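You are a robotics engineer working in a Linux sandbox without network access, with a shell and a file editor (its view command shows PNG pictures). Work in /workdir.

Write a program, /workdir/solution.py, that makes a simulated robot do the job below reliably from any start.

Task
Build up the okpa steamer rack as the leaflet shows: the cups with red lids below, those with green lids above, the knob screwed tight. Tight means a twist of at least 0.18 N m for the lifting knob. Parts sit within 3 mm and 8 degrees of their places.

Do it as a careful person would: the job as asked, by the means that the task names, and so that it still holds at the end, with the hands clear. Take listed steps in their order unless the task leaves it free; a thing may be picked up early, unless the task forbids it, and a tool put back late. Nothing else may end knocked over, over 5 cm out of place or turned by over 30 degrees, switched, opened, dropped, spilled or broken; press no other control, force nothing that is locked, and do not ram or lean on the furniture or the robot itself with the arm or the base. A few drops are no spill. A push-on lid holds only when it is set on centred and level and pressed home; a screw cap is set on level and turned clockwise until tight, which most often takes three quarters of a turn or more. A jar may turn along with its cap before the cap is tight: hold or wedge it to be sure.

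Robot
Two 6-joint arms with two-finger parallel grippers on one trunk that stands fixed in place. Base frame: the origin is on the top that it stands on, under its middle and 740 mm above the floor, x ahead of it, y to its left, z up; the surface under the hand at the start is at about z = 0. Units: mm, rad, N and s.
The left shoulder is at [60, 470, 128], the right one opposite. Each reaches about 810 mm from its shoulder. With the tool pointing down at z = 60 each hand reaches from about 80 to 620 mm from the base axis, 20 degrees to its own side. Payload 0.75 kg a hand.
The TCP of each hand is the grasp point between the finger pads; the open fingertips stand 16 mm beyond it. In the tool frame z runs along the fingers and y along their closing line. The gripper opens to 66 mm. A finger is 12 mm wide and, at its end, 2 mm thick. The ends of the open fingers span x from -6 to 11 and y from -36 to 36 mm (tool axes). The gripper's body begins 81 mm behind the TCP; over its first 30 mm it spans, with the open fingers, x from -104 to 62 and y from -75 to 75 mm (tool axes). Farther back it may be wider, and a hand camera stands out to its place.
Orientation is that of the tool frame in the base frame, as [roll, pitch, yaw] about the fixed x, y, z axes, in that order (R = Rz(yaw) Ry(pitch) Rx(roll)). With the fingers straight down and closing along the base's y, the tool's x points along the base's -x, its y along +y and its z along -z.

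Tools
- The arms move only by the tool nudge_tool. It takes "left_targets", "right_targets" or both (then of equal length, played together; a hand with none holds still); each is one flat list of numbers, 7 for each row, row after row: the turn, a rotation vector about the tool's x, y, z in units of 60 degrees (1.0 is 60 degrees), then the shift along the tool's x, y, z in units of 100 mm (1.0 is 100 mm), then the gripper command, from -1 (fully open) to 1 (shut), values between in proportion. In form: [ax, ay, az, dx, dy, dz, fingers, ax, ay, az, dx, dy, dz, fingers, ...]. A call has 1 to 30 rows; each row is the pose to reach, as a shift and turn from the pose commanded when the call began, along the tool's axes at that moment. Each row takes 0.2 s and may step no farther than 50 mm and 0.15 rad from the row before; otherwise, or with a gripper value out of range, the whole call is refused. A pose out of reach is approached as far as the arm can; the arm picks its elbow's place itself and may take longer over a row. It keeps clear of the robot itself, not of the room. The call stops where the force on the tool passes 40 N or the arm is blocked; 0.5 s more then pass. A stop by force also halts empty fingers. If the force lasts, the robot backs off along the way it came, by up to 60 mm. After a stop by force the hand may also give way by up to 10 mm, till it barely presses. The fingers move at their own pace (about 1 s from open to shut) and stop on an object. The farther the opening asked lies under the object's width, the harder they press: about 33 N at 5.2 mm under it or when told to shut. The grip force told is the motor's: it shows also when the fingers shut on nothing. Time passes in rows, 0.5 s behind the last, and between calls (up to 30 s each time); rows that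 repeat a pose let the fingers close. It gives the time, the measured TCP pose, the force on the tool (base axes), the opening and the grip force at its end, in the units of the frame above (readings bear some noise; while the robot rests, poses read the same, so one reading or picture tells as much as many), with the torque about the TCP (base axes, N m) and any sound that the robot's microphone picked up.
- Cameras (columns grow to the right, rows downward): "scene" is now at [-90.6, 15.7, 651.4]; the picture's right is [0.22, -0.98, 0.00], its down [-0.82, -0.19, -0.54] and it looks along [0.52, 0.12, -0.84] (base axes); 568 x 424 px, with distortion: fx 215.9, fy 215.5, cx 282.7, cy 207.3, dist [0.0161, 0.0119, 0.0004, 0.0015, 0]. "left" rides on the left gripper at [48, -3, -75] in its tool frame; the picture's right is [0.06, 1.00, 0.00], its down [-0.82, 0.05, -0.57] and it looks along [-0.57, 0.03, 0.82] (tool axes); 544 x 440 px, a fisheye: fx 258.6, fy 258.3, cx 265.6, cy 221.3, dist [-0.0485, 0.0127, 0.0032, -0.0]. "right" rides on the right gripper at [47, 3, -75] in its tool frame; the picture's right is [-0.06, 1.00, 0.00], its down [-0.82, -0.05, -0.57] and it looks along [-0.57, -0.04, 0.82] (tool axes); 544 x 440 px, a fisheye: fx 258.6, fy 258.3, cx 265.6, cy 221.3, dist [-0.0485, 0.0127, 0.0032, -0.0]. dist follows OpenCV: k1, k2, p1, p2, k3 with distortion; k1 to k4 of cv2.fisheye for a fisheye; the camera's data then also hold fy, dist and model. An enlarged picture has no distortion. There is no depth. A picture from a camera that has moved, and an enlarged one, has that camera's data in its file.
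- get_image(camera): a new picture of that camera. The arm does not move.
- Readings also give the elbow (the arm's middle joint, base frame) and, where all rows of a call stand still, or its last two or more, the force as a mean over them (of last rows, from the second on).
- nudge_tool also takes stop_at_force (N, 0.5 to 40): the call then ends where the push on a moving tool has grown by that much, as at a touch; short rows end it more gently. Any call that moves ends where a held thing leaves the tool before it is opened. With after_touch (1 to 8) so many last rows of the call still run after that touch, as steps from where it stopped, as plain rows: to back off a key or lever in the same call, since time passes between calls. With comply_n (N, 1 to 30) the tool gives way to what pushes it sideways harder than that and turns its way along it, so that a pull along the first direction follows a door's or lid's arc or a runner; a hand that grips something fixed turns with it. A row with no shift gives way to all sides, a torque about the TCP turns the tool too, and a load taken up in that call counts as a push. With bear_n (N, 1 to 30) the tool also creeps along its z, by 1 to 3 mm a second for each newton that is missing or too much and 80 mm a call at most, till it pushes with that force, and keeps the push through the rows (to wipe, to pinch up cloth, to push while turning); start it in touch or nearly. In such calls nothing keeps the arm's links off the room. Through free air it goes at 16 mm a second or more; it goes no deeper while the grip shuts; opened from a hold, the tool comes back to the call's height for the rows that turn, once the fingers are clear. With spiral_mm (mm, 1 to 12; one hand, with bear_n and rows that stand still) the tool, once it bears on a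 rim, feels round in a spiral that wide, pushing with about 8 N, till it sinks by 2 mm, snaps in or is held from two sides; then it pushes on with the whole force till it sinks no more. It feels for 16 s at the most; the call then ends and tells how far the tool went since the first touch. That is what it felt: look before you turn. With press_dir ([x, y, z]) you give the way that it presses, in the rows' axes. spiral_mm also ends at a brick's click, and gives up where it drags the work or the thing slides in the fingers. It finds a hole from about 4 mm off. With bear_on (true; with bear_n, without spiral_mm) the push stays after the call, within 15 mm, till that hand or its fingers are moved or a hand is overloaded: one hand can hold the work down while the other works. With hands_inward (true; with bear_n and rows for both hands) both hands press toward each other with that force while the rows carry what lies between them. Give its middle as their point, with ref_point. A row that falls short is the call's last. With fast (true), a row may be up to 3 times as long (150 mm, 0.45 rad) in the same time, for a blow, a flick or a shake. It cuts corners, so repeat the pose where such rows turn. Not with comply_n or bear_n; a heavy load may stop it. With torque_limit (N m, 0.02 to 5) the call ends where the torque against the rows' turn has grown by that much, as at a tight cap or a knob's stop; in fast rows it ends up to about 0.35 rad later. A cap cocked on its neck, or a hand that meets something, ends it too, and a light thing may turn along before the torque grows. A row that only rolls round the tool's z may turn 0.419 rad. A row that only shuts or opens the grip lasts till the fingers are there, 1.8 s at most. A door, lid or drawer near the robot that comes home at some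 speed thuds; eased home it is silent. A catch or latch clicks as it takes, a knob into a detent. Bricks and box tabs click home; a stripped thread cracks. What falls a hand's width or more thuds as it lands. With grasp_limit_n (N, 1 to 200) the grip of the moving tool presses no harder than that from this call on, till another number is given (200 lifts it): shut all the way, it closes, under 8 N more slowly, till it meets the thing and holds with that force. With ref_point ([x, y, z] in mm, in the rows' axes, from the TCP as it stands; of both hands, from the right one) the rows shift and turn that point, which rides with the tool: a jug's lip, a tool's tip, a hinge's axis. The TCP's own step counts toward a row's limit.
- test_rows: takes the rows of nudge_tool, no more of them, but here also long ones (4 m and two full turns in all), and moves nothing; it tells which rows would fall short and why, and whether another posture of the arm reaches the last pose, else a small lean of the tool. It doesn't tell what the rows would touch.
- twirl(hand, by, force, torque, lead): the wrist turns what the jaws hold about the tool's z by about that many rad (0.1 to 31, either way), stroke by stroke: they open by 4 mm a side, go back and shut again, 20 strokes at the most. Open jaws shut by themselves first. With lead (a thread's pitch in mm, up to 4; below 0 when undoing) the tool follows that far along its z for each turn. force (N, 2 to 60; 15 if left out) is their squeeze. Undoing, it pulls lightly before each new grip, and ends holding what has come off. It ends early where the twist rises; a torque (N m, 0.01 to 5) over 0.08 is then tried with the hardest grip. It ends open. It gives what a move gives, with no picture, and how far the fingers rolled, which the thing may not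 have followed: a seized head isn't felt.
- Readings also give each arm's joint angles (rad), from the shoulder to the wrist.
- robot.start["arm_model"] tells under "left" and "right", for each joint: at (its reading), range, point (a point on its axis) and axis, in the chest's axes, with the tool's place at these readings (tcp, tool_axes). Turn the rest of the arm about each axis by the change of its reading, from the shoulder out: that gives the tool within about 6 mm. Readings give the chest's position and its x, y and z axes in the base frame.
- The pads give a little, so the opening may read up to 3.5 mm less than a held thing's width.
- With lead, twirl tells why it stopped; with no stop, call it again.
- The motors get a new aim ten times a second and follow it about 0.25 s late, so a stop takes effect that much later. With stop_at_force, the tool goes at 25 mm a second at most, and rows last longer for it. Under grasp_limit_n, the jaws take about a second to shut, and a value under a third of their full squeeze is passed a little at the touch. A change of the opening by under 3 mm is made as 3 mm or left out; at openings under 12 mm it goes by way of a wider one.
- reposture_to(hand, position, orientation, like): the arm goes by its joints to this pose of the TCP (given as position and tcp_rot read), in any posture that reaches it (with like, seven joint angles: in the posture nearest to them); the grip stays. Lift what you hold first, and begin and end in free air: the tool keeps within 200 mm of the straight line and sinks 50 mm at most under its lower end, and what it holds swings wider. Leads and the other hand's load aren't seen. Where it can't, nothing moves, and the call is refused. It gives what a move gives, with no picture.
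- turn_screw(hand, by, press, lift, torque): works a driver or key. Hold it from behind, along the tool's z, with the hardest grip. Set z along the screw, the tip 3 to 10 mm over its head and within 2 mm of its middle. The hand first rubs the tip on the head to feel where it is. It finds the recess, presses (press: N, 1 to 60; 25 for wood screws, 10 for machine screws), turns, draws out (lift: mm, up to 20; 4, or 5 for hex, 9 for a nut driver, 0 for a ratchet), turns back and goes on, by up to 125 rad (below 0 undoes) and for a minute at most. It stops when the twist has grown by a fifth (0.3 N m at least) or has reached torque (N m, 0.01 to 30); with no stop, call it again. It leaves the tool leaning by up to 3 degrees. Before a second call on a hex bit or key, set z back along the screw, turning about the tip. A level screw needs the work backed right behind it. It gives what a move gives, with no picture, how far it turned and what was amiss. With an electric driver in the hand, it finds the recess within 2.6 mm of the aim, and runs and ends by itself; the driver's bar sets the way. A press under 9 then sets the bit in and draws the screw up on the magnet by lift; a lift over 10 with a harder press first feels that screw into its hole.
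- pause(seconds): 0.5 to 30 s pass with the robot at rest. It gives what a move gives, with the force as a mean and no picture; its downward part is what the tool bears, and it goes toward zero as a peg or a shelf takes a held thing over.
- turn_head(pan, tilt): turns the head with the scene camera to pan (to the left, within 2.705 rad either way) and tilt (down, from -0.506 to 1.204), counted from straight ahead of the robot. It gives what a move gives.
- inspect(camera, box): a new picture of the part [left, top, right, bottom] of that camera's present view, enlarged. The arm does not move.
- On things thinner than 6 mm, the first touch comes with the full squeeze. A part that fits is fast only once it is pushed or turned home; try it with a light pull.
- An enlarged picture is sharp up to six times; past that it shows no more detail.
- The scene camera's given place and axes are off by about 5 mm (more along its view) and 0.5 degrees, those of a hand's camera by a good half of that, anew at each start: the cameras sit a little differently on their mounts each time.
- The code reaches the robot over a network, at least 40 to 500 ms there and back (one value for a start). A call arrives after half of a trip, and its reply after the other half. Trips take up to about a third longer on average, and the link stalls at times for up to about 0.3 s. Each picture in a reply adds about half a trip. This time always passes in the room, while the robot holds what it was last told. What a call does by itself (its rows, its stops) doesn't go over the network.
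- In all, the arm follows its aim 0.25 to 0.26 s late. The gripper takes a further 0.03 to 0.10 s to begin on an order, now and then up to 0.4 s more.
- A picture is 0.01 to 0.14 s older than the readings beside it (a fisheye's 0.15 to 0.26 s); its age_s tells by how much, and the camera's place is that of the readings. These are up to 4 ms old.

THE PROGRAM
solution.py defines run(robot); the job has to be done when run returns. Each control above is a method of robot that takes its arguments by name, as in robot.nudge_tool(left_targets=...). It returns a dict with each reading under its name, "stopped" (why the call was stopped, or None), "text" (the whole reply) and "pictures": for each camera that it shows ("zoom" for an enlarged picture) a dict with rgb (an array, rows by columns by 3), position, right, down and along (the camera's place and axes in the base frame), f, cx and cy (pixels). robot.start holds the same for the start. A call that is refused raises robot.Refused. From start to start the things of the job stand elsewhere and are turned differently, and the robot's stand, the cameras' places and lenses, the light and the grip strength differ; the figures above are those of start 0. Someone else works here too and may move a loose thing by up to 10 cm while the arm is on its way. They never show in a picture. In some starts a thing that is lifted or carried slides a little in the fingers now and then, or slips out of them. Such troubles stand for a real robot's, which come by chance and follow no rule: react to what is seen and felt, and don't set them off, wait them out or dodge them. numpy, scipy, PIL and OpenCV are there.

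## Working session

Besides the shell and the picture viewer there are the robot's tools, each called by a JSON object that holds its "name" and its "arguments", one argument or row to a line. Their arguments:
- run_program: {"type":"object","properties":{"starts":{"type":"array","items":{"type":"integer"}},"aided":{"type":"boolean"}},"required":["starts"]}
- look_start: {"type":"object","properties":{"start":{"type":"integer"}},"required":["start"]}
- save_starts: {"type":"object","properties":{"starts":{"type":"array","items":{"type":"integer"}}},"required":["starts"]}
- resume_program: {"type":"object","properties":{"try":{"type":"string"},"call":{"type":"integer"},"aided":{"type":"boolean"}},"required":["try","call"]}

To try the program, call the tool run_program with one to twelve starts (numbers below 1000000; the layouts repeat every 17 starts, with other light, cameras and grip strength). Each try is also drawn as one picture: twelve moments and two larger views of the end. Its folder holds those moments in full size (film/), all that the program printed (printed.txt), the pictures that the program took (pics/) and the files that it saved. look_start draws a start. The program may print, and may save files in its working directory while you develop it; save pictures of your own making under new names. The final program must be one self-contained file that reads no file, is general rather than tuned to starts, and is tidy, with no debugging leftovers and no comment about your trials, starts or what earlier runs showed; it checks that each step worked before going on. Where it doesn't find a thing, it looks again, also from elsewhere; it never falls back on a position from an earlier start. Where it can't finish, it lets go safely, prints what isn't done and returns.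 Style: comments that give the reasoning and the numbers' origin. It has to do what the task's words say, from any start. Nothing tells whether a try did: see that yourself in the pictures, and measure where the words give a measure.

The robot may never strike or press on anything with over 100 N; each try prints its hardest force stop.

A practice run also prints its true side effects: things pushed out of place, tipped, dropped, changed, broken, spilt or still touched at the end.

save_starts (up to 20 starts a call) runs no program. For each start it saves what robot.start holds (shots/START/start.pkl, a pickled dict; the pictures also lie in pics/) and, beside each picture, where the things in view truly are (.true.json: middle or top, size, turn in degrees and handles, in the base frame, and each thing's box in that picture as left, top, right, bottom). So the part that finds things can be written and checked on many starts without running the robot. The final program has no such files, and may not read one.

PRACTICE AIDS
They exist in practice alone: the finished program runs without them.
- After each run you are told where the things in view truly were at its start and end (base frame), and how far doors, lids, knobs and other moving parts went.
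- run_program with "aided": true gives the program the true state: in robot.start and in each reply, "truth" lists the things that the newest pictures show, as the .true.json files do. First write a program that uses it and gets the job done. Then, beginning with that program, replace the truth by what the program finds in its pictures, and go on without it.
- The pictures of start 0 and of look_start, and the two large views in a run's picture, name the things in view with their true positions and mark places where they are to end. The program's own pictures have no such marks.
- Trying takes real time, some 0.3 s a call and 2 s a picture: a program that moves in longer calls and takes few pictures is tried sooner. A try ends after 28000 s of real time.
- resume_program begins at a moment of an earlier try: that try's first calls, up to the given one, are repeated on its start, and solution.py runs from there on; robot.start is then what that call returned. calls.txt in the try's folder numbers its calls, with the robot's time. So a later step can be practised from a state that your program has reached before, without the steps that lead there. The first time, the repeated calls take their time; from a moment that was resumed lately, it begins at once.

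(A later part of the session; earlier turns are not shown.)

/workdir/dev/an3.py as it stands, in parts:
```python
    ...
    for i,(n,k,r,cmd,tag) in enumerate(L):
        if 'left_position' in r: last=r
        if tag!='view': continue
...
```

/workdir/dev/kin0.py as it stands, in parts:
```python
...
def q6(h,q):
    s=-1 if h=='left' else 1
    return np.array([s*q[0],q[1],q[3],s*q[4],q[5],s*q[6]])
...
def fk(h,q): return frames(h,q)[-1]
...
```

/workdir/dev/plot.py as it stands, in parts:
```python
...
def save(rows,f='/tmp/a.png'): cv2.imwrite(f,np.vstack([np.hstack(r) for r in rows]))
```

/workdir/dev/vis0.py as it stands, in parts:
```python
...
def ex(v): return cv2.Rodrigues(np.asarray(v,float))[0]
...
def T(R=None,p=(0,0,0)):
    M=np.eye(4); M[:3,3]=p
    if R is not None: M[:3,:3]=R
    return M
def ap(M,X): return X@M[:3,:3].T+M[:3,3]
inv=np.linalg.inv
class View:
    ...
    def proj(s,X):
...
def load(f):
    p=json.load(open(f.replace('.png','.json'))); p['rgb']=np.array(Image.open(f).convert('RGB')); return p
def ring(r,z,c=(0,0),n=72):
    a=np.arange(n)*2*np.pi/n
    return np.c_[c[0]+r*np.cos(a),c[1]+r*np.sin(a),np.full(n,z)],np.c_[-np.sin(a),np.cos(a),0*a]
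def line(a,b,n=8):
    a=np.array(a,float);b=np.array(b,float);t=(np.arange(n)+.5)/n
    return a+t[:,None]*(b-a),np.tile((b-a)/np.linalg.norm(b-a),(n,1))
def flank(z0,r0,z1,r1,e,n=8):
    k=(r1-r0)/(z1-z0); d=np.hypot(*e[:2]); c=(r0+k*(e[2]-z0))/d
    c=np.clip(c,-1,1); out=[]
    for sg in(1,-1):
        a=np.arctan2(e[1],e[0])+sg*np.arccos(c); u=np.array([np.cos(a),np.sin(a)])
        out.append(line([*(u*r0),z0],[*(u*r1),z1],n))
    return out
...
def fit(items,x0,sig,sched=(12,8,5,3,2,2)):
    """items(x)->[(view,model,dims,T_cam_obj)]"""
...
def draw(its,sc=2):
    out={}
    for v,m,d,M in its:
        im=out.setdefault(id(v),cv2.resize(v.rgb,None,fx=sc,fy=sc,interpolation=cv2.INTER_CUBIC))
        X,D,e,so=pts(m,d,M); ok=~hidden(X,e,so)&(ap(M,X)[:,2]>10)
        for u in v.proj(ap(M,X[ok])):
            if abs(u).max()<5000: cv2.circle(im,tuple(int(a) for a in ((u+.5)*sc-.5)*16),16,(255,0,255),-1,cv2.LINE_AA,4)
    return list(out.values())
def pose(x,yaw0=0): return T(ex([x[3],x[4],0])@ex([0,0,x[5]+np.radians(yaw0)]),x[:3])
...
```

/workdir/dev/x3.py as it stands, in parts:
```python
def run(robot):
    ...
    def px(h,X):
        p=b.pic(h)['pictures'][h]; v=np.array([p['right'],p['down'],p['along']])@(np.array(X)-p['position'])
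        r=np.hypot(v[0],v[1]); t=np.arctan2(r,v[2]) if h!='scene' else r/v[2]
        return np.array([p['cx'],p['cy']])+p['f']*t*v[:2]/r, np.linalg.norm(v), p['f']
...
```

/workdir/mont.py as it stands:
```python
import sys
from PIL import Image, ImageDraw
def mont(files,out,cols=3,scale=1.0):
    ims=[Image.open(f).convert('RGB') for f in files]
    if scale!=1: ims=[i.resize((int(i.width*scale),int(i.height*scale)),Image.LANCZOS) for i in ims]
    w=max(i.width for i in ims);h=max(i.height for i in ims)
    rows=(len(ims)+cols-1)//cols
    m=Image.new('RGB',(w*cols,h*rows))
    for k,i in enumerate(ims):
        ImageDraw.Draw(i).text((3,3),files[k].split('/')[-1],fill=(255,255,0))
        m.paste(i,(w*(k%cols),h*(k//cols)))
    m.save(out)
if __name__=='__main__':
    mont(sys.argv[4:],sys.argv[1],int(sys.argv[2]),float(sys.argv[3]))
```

View /tmp/a.png

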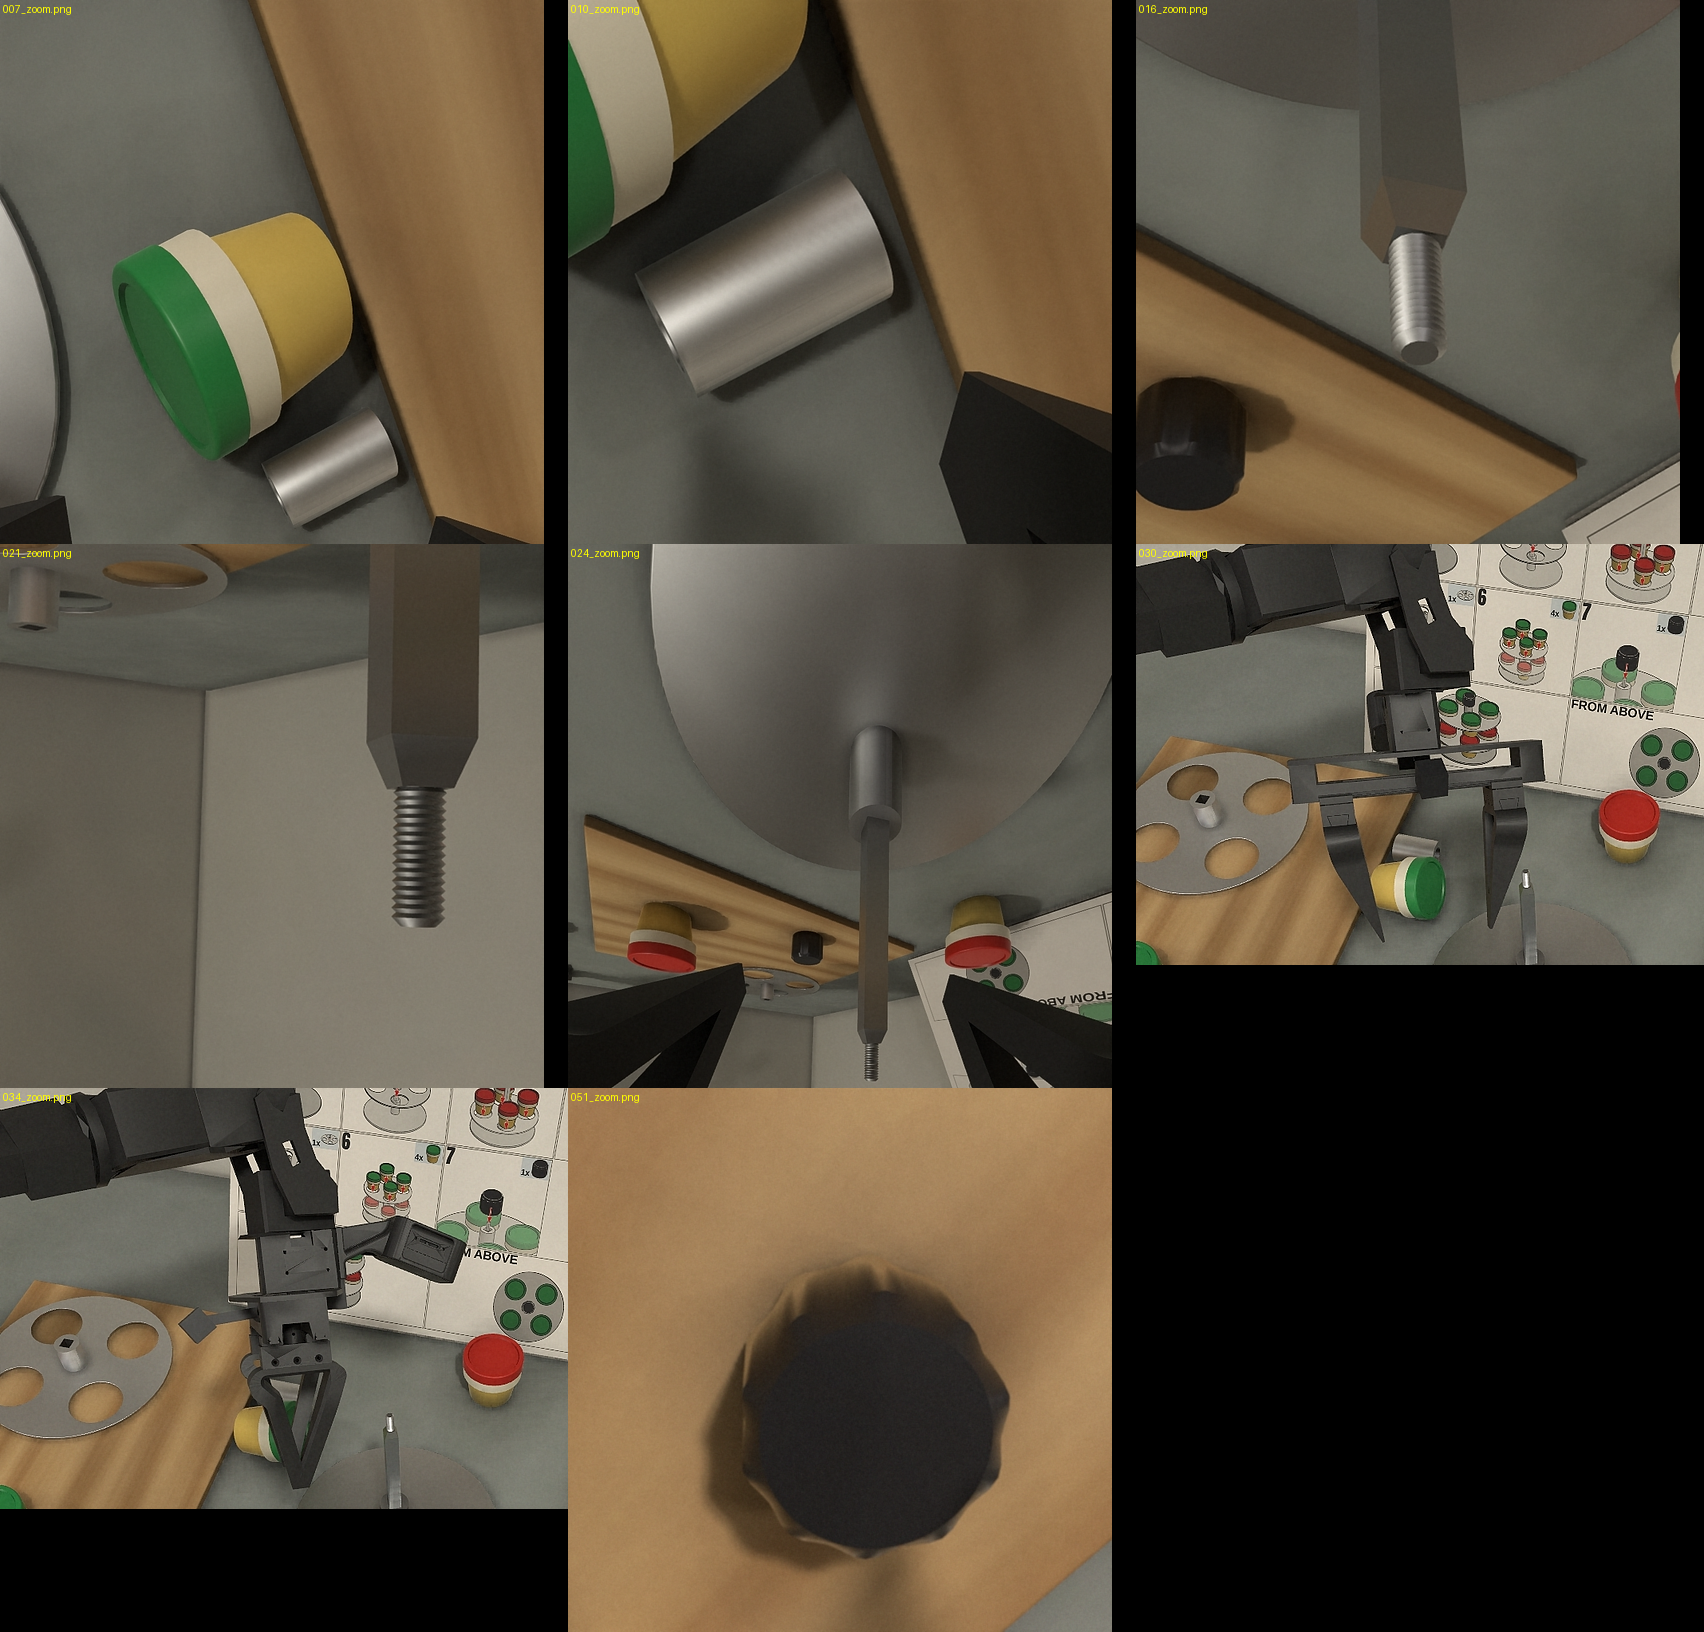

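```bash
cd /workdir; cat > dev/an8.py <<'E'
from kin0 import *
P='runs/005_start3/pics/'
out=[]
v=View(load(P+'007_zoom.png'))
def cupm(d,e):
    so=[(0,d['rb'],d['z1'],d['r1']),(d['z1'],d['r2'],d['z2'],d['r3']),(d['z2'],28.5,52,28.5)]
    E=[ring(d['rb'],0,n=48),ring(d['r2'],d['z1'],n=48),ring(28.5,d['z2'],n=48),ring(d['rt'],52,n=48),ring(d['ri'],52,n=48)]
    for s in so: E+=flank(*s,e,8)
    return E,so
D=dict(rb=20,z1=32,r1=24,r2=28.5,z2=41,r3=28.5,rt=28,ri=24); ks=list(D)
R0=ex([np.radians(75),0,0]); p0=np.array([373,270,25])-R0@[0,0,26]
best=None
for k in range(25):
    rg=np.random.default_rng(k)
    it=lambda x:[(v,cupm,dict(zip(ks,x[6:])),inv(v.T)@T(ex(x[3:6])@R0,x[:3]))]
    x0=list(p0+rg.normal(0,5,3))+[0,0,0]+[D[k] for k in ks]
    x,s,q,n=fit(it,x0,[8,8,8,.05,.05,.05]+[1e-3]*len(ks),(30,20,12,8))
    x,s,q,n=fit(it,x,[8,8,8,.1,.1,.1]+[2]*len(ks),(12,8,8,5,5,3,3,2,2))
    if best is None or q>best[2]: best=(x,s,q,n)
x,s,q,n=best
print(x[:3],np.degrees(x[3:6]),dict(zip(ks,x[6:].round(2).tolist())),s[6:],q,n); out+=draw(it(x),1.3)
def standm(d,e):
    so=[(0,90,d['t'],90),(0,d['rc'],d['zc'],d['rc']),(0,d['s']/2,d['zs'],d['s']/2),(0,3,159,3)]
    E=[ring(90,d['t'],n=240),ring(d['rc'],d['zc'],n=32),ring(d['rc'],d['t'],n=32)]+flank(d['t'],d['rc'],d['zc'],d['rc'],e)+flank(d['zt'],d['rs'],158,d['rs'],e,8)+[ring(d['rt'],159,n=32)]
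    s=d['s']/2; u=d['u']/2; C=[(1,1),(-1,1),(-1,-1),(1,-1)]
    for i,(a,b) in enumerate(C):
        c,f=C[i-1]
        E+=[line((a*s,b*s,d['zc']),(a*s,b*s,d['zs']),50),line((a*s,b*s,d['zs']),(a*u,b*u,d['zt']),6),line((a*s,b*s,d['zs']),(c*s,f*s,d['zs']),8),line((a*u,b*u,d['zt']),(c*u,f*u,d['zt']),8)]
    return E,so
D=dict(t=4,rc=12,zc=44,s=10,zs=138.5,zt=144,u=6.4,rs=2.8,rt=2); ks=list(D)
v1=View(load(P+'024_zoom.png')); v2=View(load(P+'021_zoom.png'))
best=None
for k in range(12):
    rg=np.random.default_rng(k)
    it=lambda x:[(w,standm,dict(zip(ks,x[6:])),inv(v1.T)@pose(x,25)) for w in vs]
    x0=list(np.array([311,136,0])+rg.normal(0,5,3))+[0,0,0]+[D[k] for k in ks]
    vs=[v1]; x,s,q,n=fit(it,x0,[8,8,8,.05,.05,.05]+[1e-3]*len(ks),(30,20,12,8,5,3))
    vs=[v1,v2]; x,s,q,n=fit(it,x,[8,8,8,.1,.1,.1]+[2]*len(ks),(12,8,8,5,5,3,3,2,2))
    if best is None or q>best[2]: best=(x,s,q,n)
x,s,q,n=best
print(x[:3],np.degrees(x[3:6]),dict(zip(ks,x[6:].round(2).tolist())),s[6:],q,n); out+=draw(it(x),1.3)
Image.fromarray(np.hstack(out)).save('/tmp/a.png')
# gripper views with a tool-frame grid
L=pickle.load(open('runs/005_start3/log.pkl','rb')); ims=[]
for n,k,r,cmd,tag in L:
    if 'left_position' in r: last=r
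    if tag in('gfront','gside'):
        v=View(r['pictures']['zoom']); Tt=fk('left',q6('left',last['left_joint angles']))
        g=np.arange(-130,130,.3); zz=np.arange(-230,40,.3); A,Z=np.meshgrid(g,zz)
        X=np.stack([0*A,A,Z],-1) if tag=='gfront' else np.stack([A,0*A,Z],-1)
        u=v.proj(ap(inv(v.T)@Tt,X)).astype(np.float32); im=cv2.remap((255*(v.rgb/255.)**.6).astype(np.uint8),u[...,0],u[...,1],cv2.INTER_CUBIC)
        for a in range(-120,121,20): cv2.line(im,(int((a+130)/.3),0),(int((a+130)/.3),2000),(0,255,255) if a==0 else (0,120,255)); cv2.putText(im,str(a),(int((a+130)/.3),12),0,.45,(255,0,0))
        for a in range(-220,41,20): cv2.line(im,(0,int((a+230)/.3)),(2000,int((a+230)/.3)),(0,255,255) if a==0 else (0,120,255)); cv2.putText(im,str(a),(0,int((a+230)/.3)),0,.45,(255,0,0))
        ims.append(im)
Image.fromarray(np.hstack(ims)).save('/tmp/b.png')
E
python3 dev/an8.py
```

```text
[365.84 289.9   16.38] [-4.56 -0.3  -1.16] {'rb': 20.65, 'z1': 30.08, 'r1': 25.0, 'r2': 27.98, 'z2': 41.19, 'r3': 28.01, 'rt': 27.92, 'ri': 25.01} [0.08 0.07 0.08 0.06 0.06 0.08 0.09 0.16] 0.8133971291866029 209
[318.09 148.16  -5.7 ] [-0.08  1.37  1.38] {'t': 8.72, 'rc': 12.13, 'zc': 44.24, 's': 10.15, 'zs': 136.72, 'zt': 143.88, 'u': 10.11, 'rs': 2.8, 'rt': 1.28} [0.07 0.06 0.33 0.03 0.09 0.09 0.08 2.   0.14] 0.7730263157894737 608
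```

View /tmp/a.png

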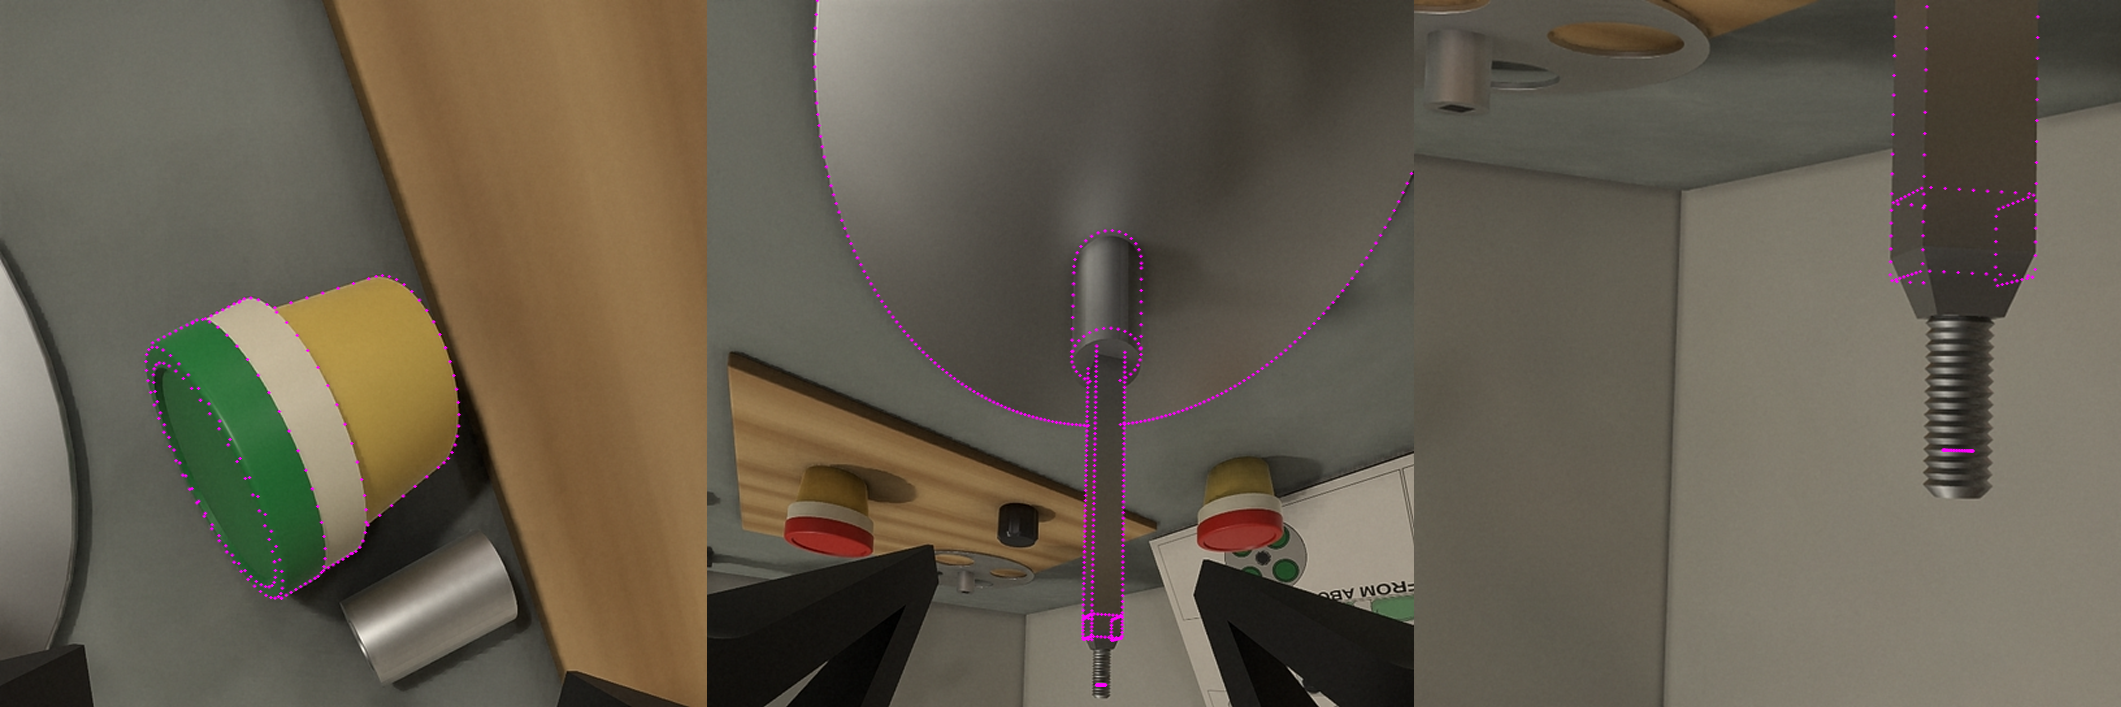

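View /tmp/b.png

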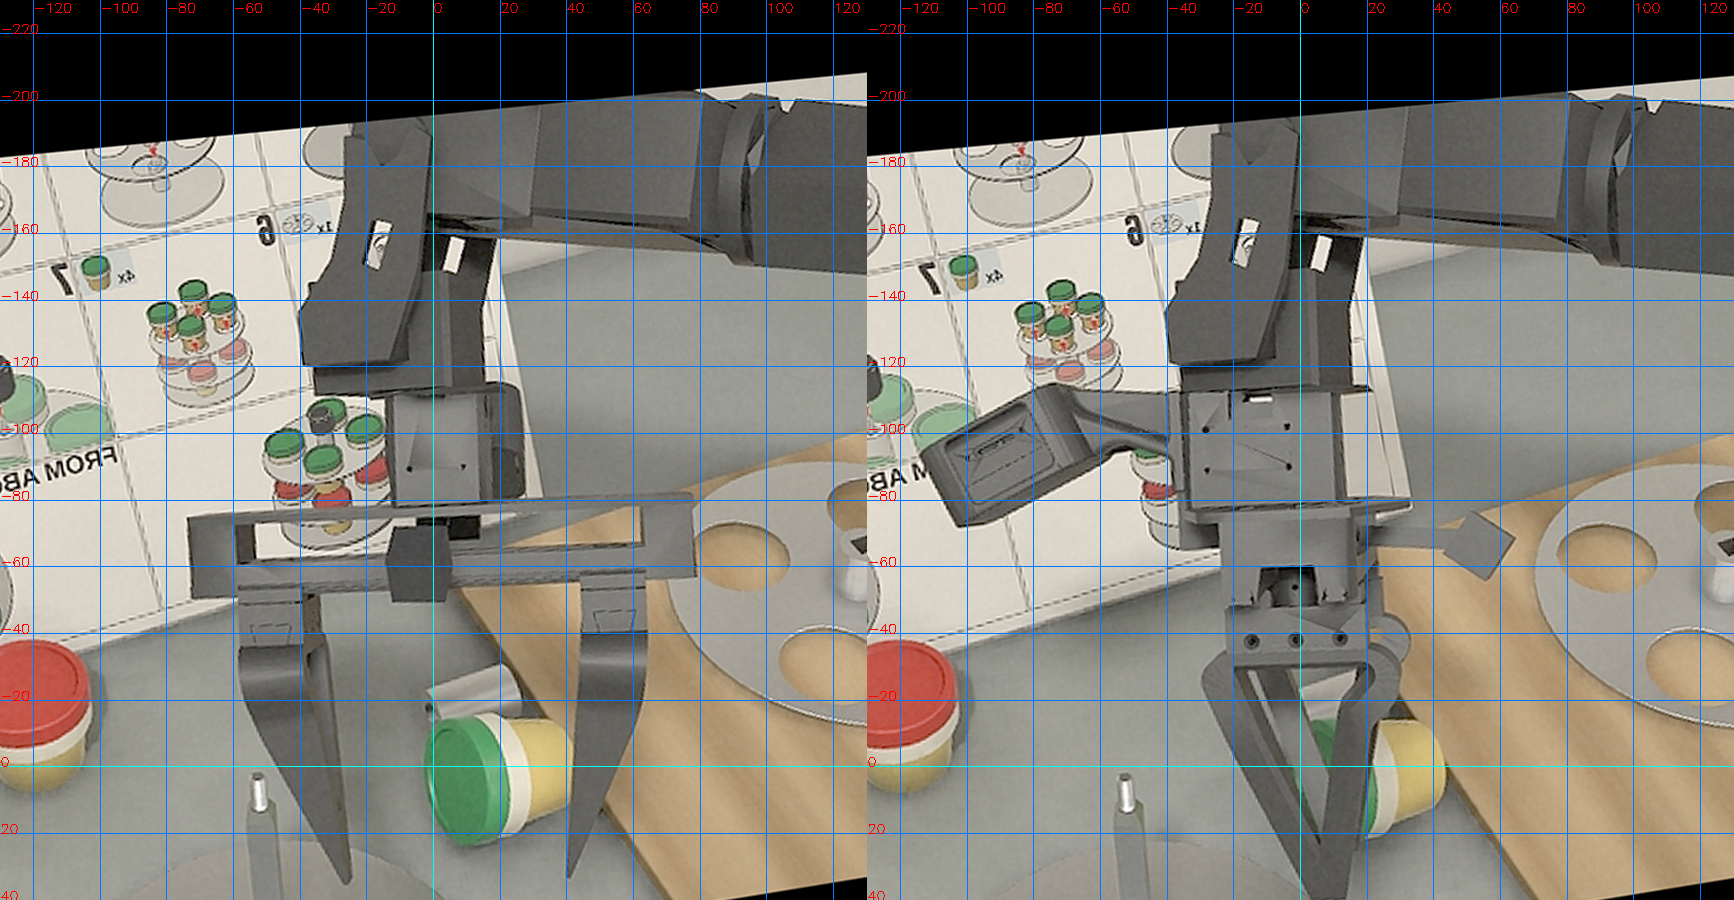

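```bash
cd /workdir; cat > dev/an9.py <<'E'
from kin0 import *
rows=[]
for h in('left','right'):
    ims=[]
    for s in range(0,17,2):
        im=np.array(Image.open(f'shots/{s}/pics/000_{h}.png').convert('RGB'))
        c=np.hstack([im[150:230,150:215],im[150:230,320:385]]); c=cv2.resize(c,None,fx=1.5,fy=1.5,interpolation=cv2.INTER_NEAREST)
        c[45]=(255,0,0); c[:,60]=(255,0,0); c[:,135]=(255,0,0); ims.append(c)
    rows.append(np.hstack(ims))
Image.fromarray(np.vstack(rows)).save('/tmp/a.png')
E
python3 dev/an9.py; cd runs/005*/pics; python3 /workdir/mont.py /tmp/b.png 4 .8 038_left.png 040_left.png 042_left.png 044_left.png 2>/dev/null || ls
```

```text
000_left.json
000_left.png
000_right.json
000_right.png
000_scene.json
000_scene.png
006_left.json
006_left.png
007_zoom.json
007_zoom.png
009_left.json
009_left.png
010_zoom.json
010_zoom.png
015_left.json
015_left.png
016_zoom.json
016_zoom.png
020_left.json
020_left.png
021_zoom.json
021_zoom.png
023_left.json
023_left.png
024_zoom.json
024_zoom.png
029_scene.json
029_scene.png
030_zoom.json
030_zoom.png
033_scene.json
033_scene.png
034_zoom.json
034_zoom.png
038_left.json
038_left.png
040_left.json
040_left.png
043_left.json
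043_left.png
045_left.json
045_left.png
050_right.json
050_right.png
051_zoom.json
051_zoom.png
```

View /tmp/a.png

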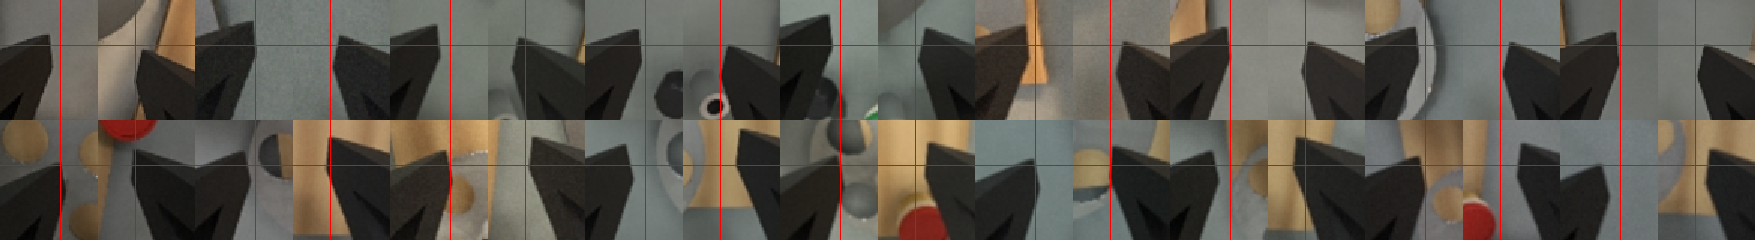

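```bash
cd /workdir && ls . dev runs && cat dev/x_base.py && cat dev/kin0.py
```

```text
.:
dev
mont.py
pics
runs
shots
solution.py
start0

dev:
an1.py
an2.py
an3.py
an4.py
an5.py
an6.py
an7.py
an8.py
an9.py
kin0.py
plot.py
vis0.py
x1.py
x2.py
x3.py
x_base.py

runs:
002_start2
003_start2
004_start11
004_start6
005_start3
import numpy as np, pickle, time
from scipy.spatial.transform import Rotation as Rot
from PIL import Image
LOG=[]
def rpy(r): return Rot.from_euler('xyz',r).as_matrix()
def rv(R): return Rot.from_matrix(R).as_rotvec()
def ex(v): return Rot.from_rotvec(v).as_matrix()
def down(yaw=0,lean=0,roll=0):
    # fingers down; yaw about z; lean>0 points the fingers along +x (before yaw)
    return ex([0,0,np.radians(yaw)])@ex([0,-np.radians(lean),0])@ex([np.radians(roll),0,0])@np.diag([-1.,1,-1])
class Rb:
    def __init__(s,robot):
        s.r=robot; s.last=robot.start
        s.cmd={h:(rpy(s.last[h+'_tcp_rot']),np.array(s.last[h+'_position'])) for h in('left','right')}
        s.g={'left':-1,'right':-1}
        LOG.append(('start',{},robot.start,dict(s.cmd),''))
    def call(s,name,tag='',**k):
        t=time.time()
        r=getattr(s.r,name)(**k)
        if 'left_position' in r: s.last=r
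        LOG.append((name,k,r,dict(s.cmd),tag))
        return r
    def pose(s,h): return rpy(s.last[h+'_tcp_rot']),np.array(s.last[h+'_position'])
    def move(s,h,p=None,R=None,g=None,step=40,hold=0,tag='',quiet=False,**k):
        R0,p0=s.cmd[h]
        R=R0 if R is None else R; p=p0 if p is None else np.array(p,float)
        if g is not None: s.g[h]=g
        d=R0.T@(p-p0); w=rv(R0.T@R)
        n=int(max(1,np.ceil(np.linalg.norm(d)/step),np.ceil(np.linalg.norm(w)/0.13)))
        rows=[]
        for i in list(range(1,n+1))+[n]*hold: rows+=list(w*i/n/(np.pi/3))+list(d*i/n/100)+[s.g[h]]
        s.cmd[h]=(R,p)
        r=s.call('nudge_tool',tag,**{h+'_targets':[float(v) for v in rows]},**k)
        if not quiet: s.show(h,tag)
        return r
    def show(s,h,tag=''):
        R,p=s.cmd[h]; Rm,pm=s.pose(h); r=s.last
        print('%-8s t%.1f cmd'%(tag,r['time_s']),p.round(1),'err',(pm-p).round(1),np.degrees(rv(Rm@R.T)).round(2),'F',r[h+'_ft_force'],'w',r[h+'_grip_width'],r['stopped'] or '')
    def repo(s,h,p,R,tag=''):
        s.cmd[h]=(R,np.array(p,float))
        r=s.call('reposture_to',tag,hand=h,position=[float(v) for v in p],orientation=[float(v) for v in Rot.from_matrix(R).as_euler('xyz')])
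        s.show(h,tag); return r
    def pic(s,c,tag=''): return s.call('get_image',tag,camera=c)
    def zoom(s,c,box,tag=''): return s.call('inspect',tag,camera=c,box=[int(v) for v in box])
    def save(s): pickle.dump(LOG,open('log.pkl','wb'))
from vis0 import *
def Rz(a): return T(ex([0,0,a]))
def Ry(a): return T(ex([0,a,0]))
def Tr(*p): return T(None,p)
def q6(h,q):
    s=-1 if h=='left' else 1
    return np.array([s*q[0],q[1],q[3],s*q[4],q[5],s*q[6]])
def frames(h,q):
    F=[Tr(60,470 if h=='left' else -470,128)@Rz(q[0])]
    F.append(F[-1]@Ry(q[1])); F.append(F[-1]@Tr(59.5,0,300)@Ry(q[2])); F.append(F[-1]@Tr(0,0,200)@Rz(q[3]))
    F.append(F[-1]@Tr(0,0,100)@Ry(q[4])); F.append(F[-1]@Tr(0,0,199.7)@Rz(q[5]))
    return F
def fk(h,q): return frames(h,q)[-1]
AX=[2,1,1,2,1,2]
def grav(h,q):
    F=frames(h,q); com=[(1,(20,0,206),.79),(2,(0,0,105),.32),(3,(0,0,52),.41),(4,(0,0,46),.115),(5,(-5,0,-110),.6)]
    t=np.zeros(6)
    for j in range(6):
        for k,c,m in com:
            if k>=j: t[j]+=np.cross((ap(F[k],np.array(c,float))-F[j][:3,3])/1000,[0,0,-9.81*m])@F[j][:3,AX[j]]
    return t
def ik(h,M):
    w=M[:3,3]-199.7*M[:3,2]-[60,470 if h=='left' else -470,128]
    a=np.arctan2(w[1],w[0]); r=np.hypot(w[0],w[1]); d=np.hypot(r,w[2]); L=np.hypot(59.5,300); b=np.arctan2(59.5,300)
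    e=np.arccos(np.clip((d*d-L*L-300**2)/(2*L*300),-1,1))
    s=np.arctan2(r,w[2])-np.arctan2(300*np.sin(e),L+300*np.cos(e))
    q1,q2=s-b,e+b
    R=(Rz(a)@Ry(q1+q2))[:3,:3].T@M[:3,:3]
    return np.array([a,q1,q2,np.arctan2(R[1,2],R[0,2]),np.arccos(R[2,2]),np.arctan2(R[2,1],-R[2,0])])
```

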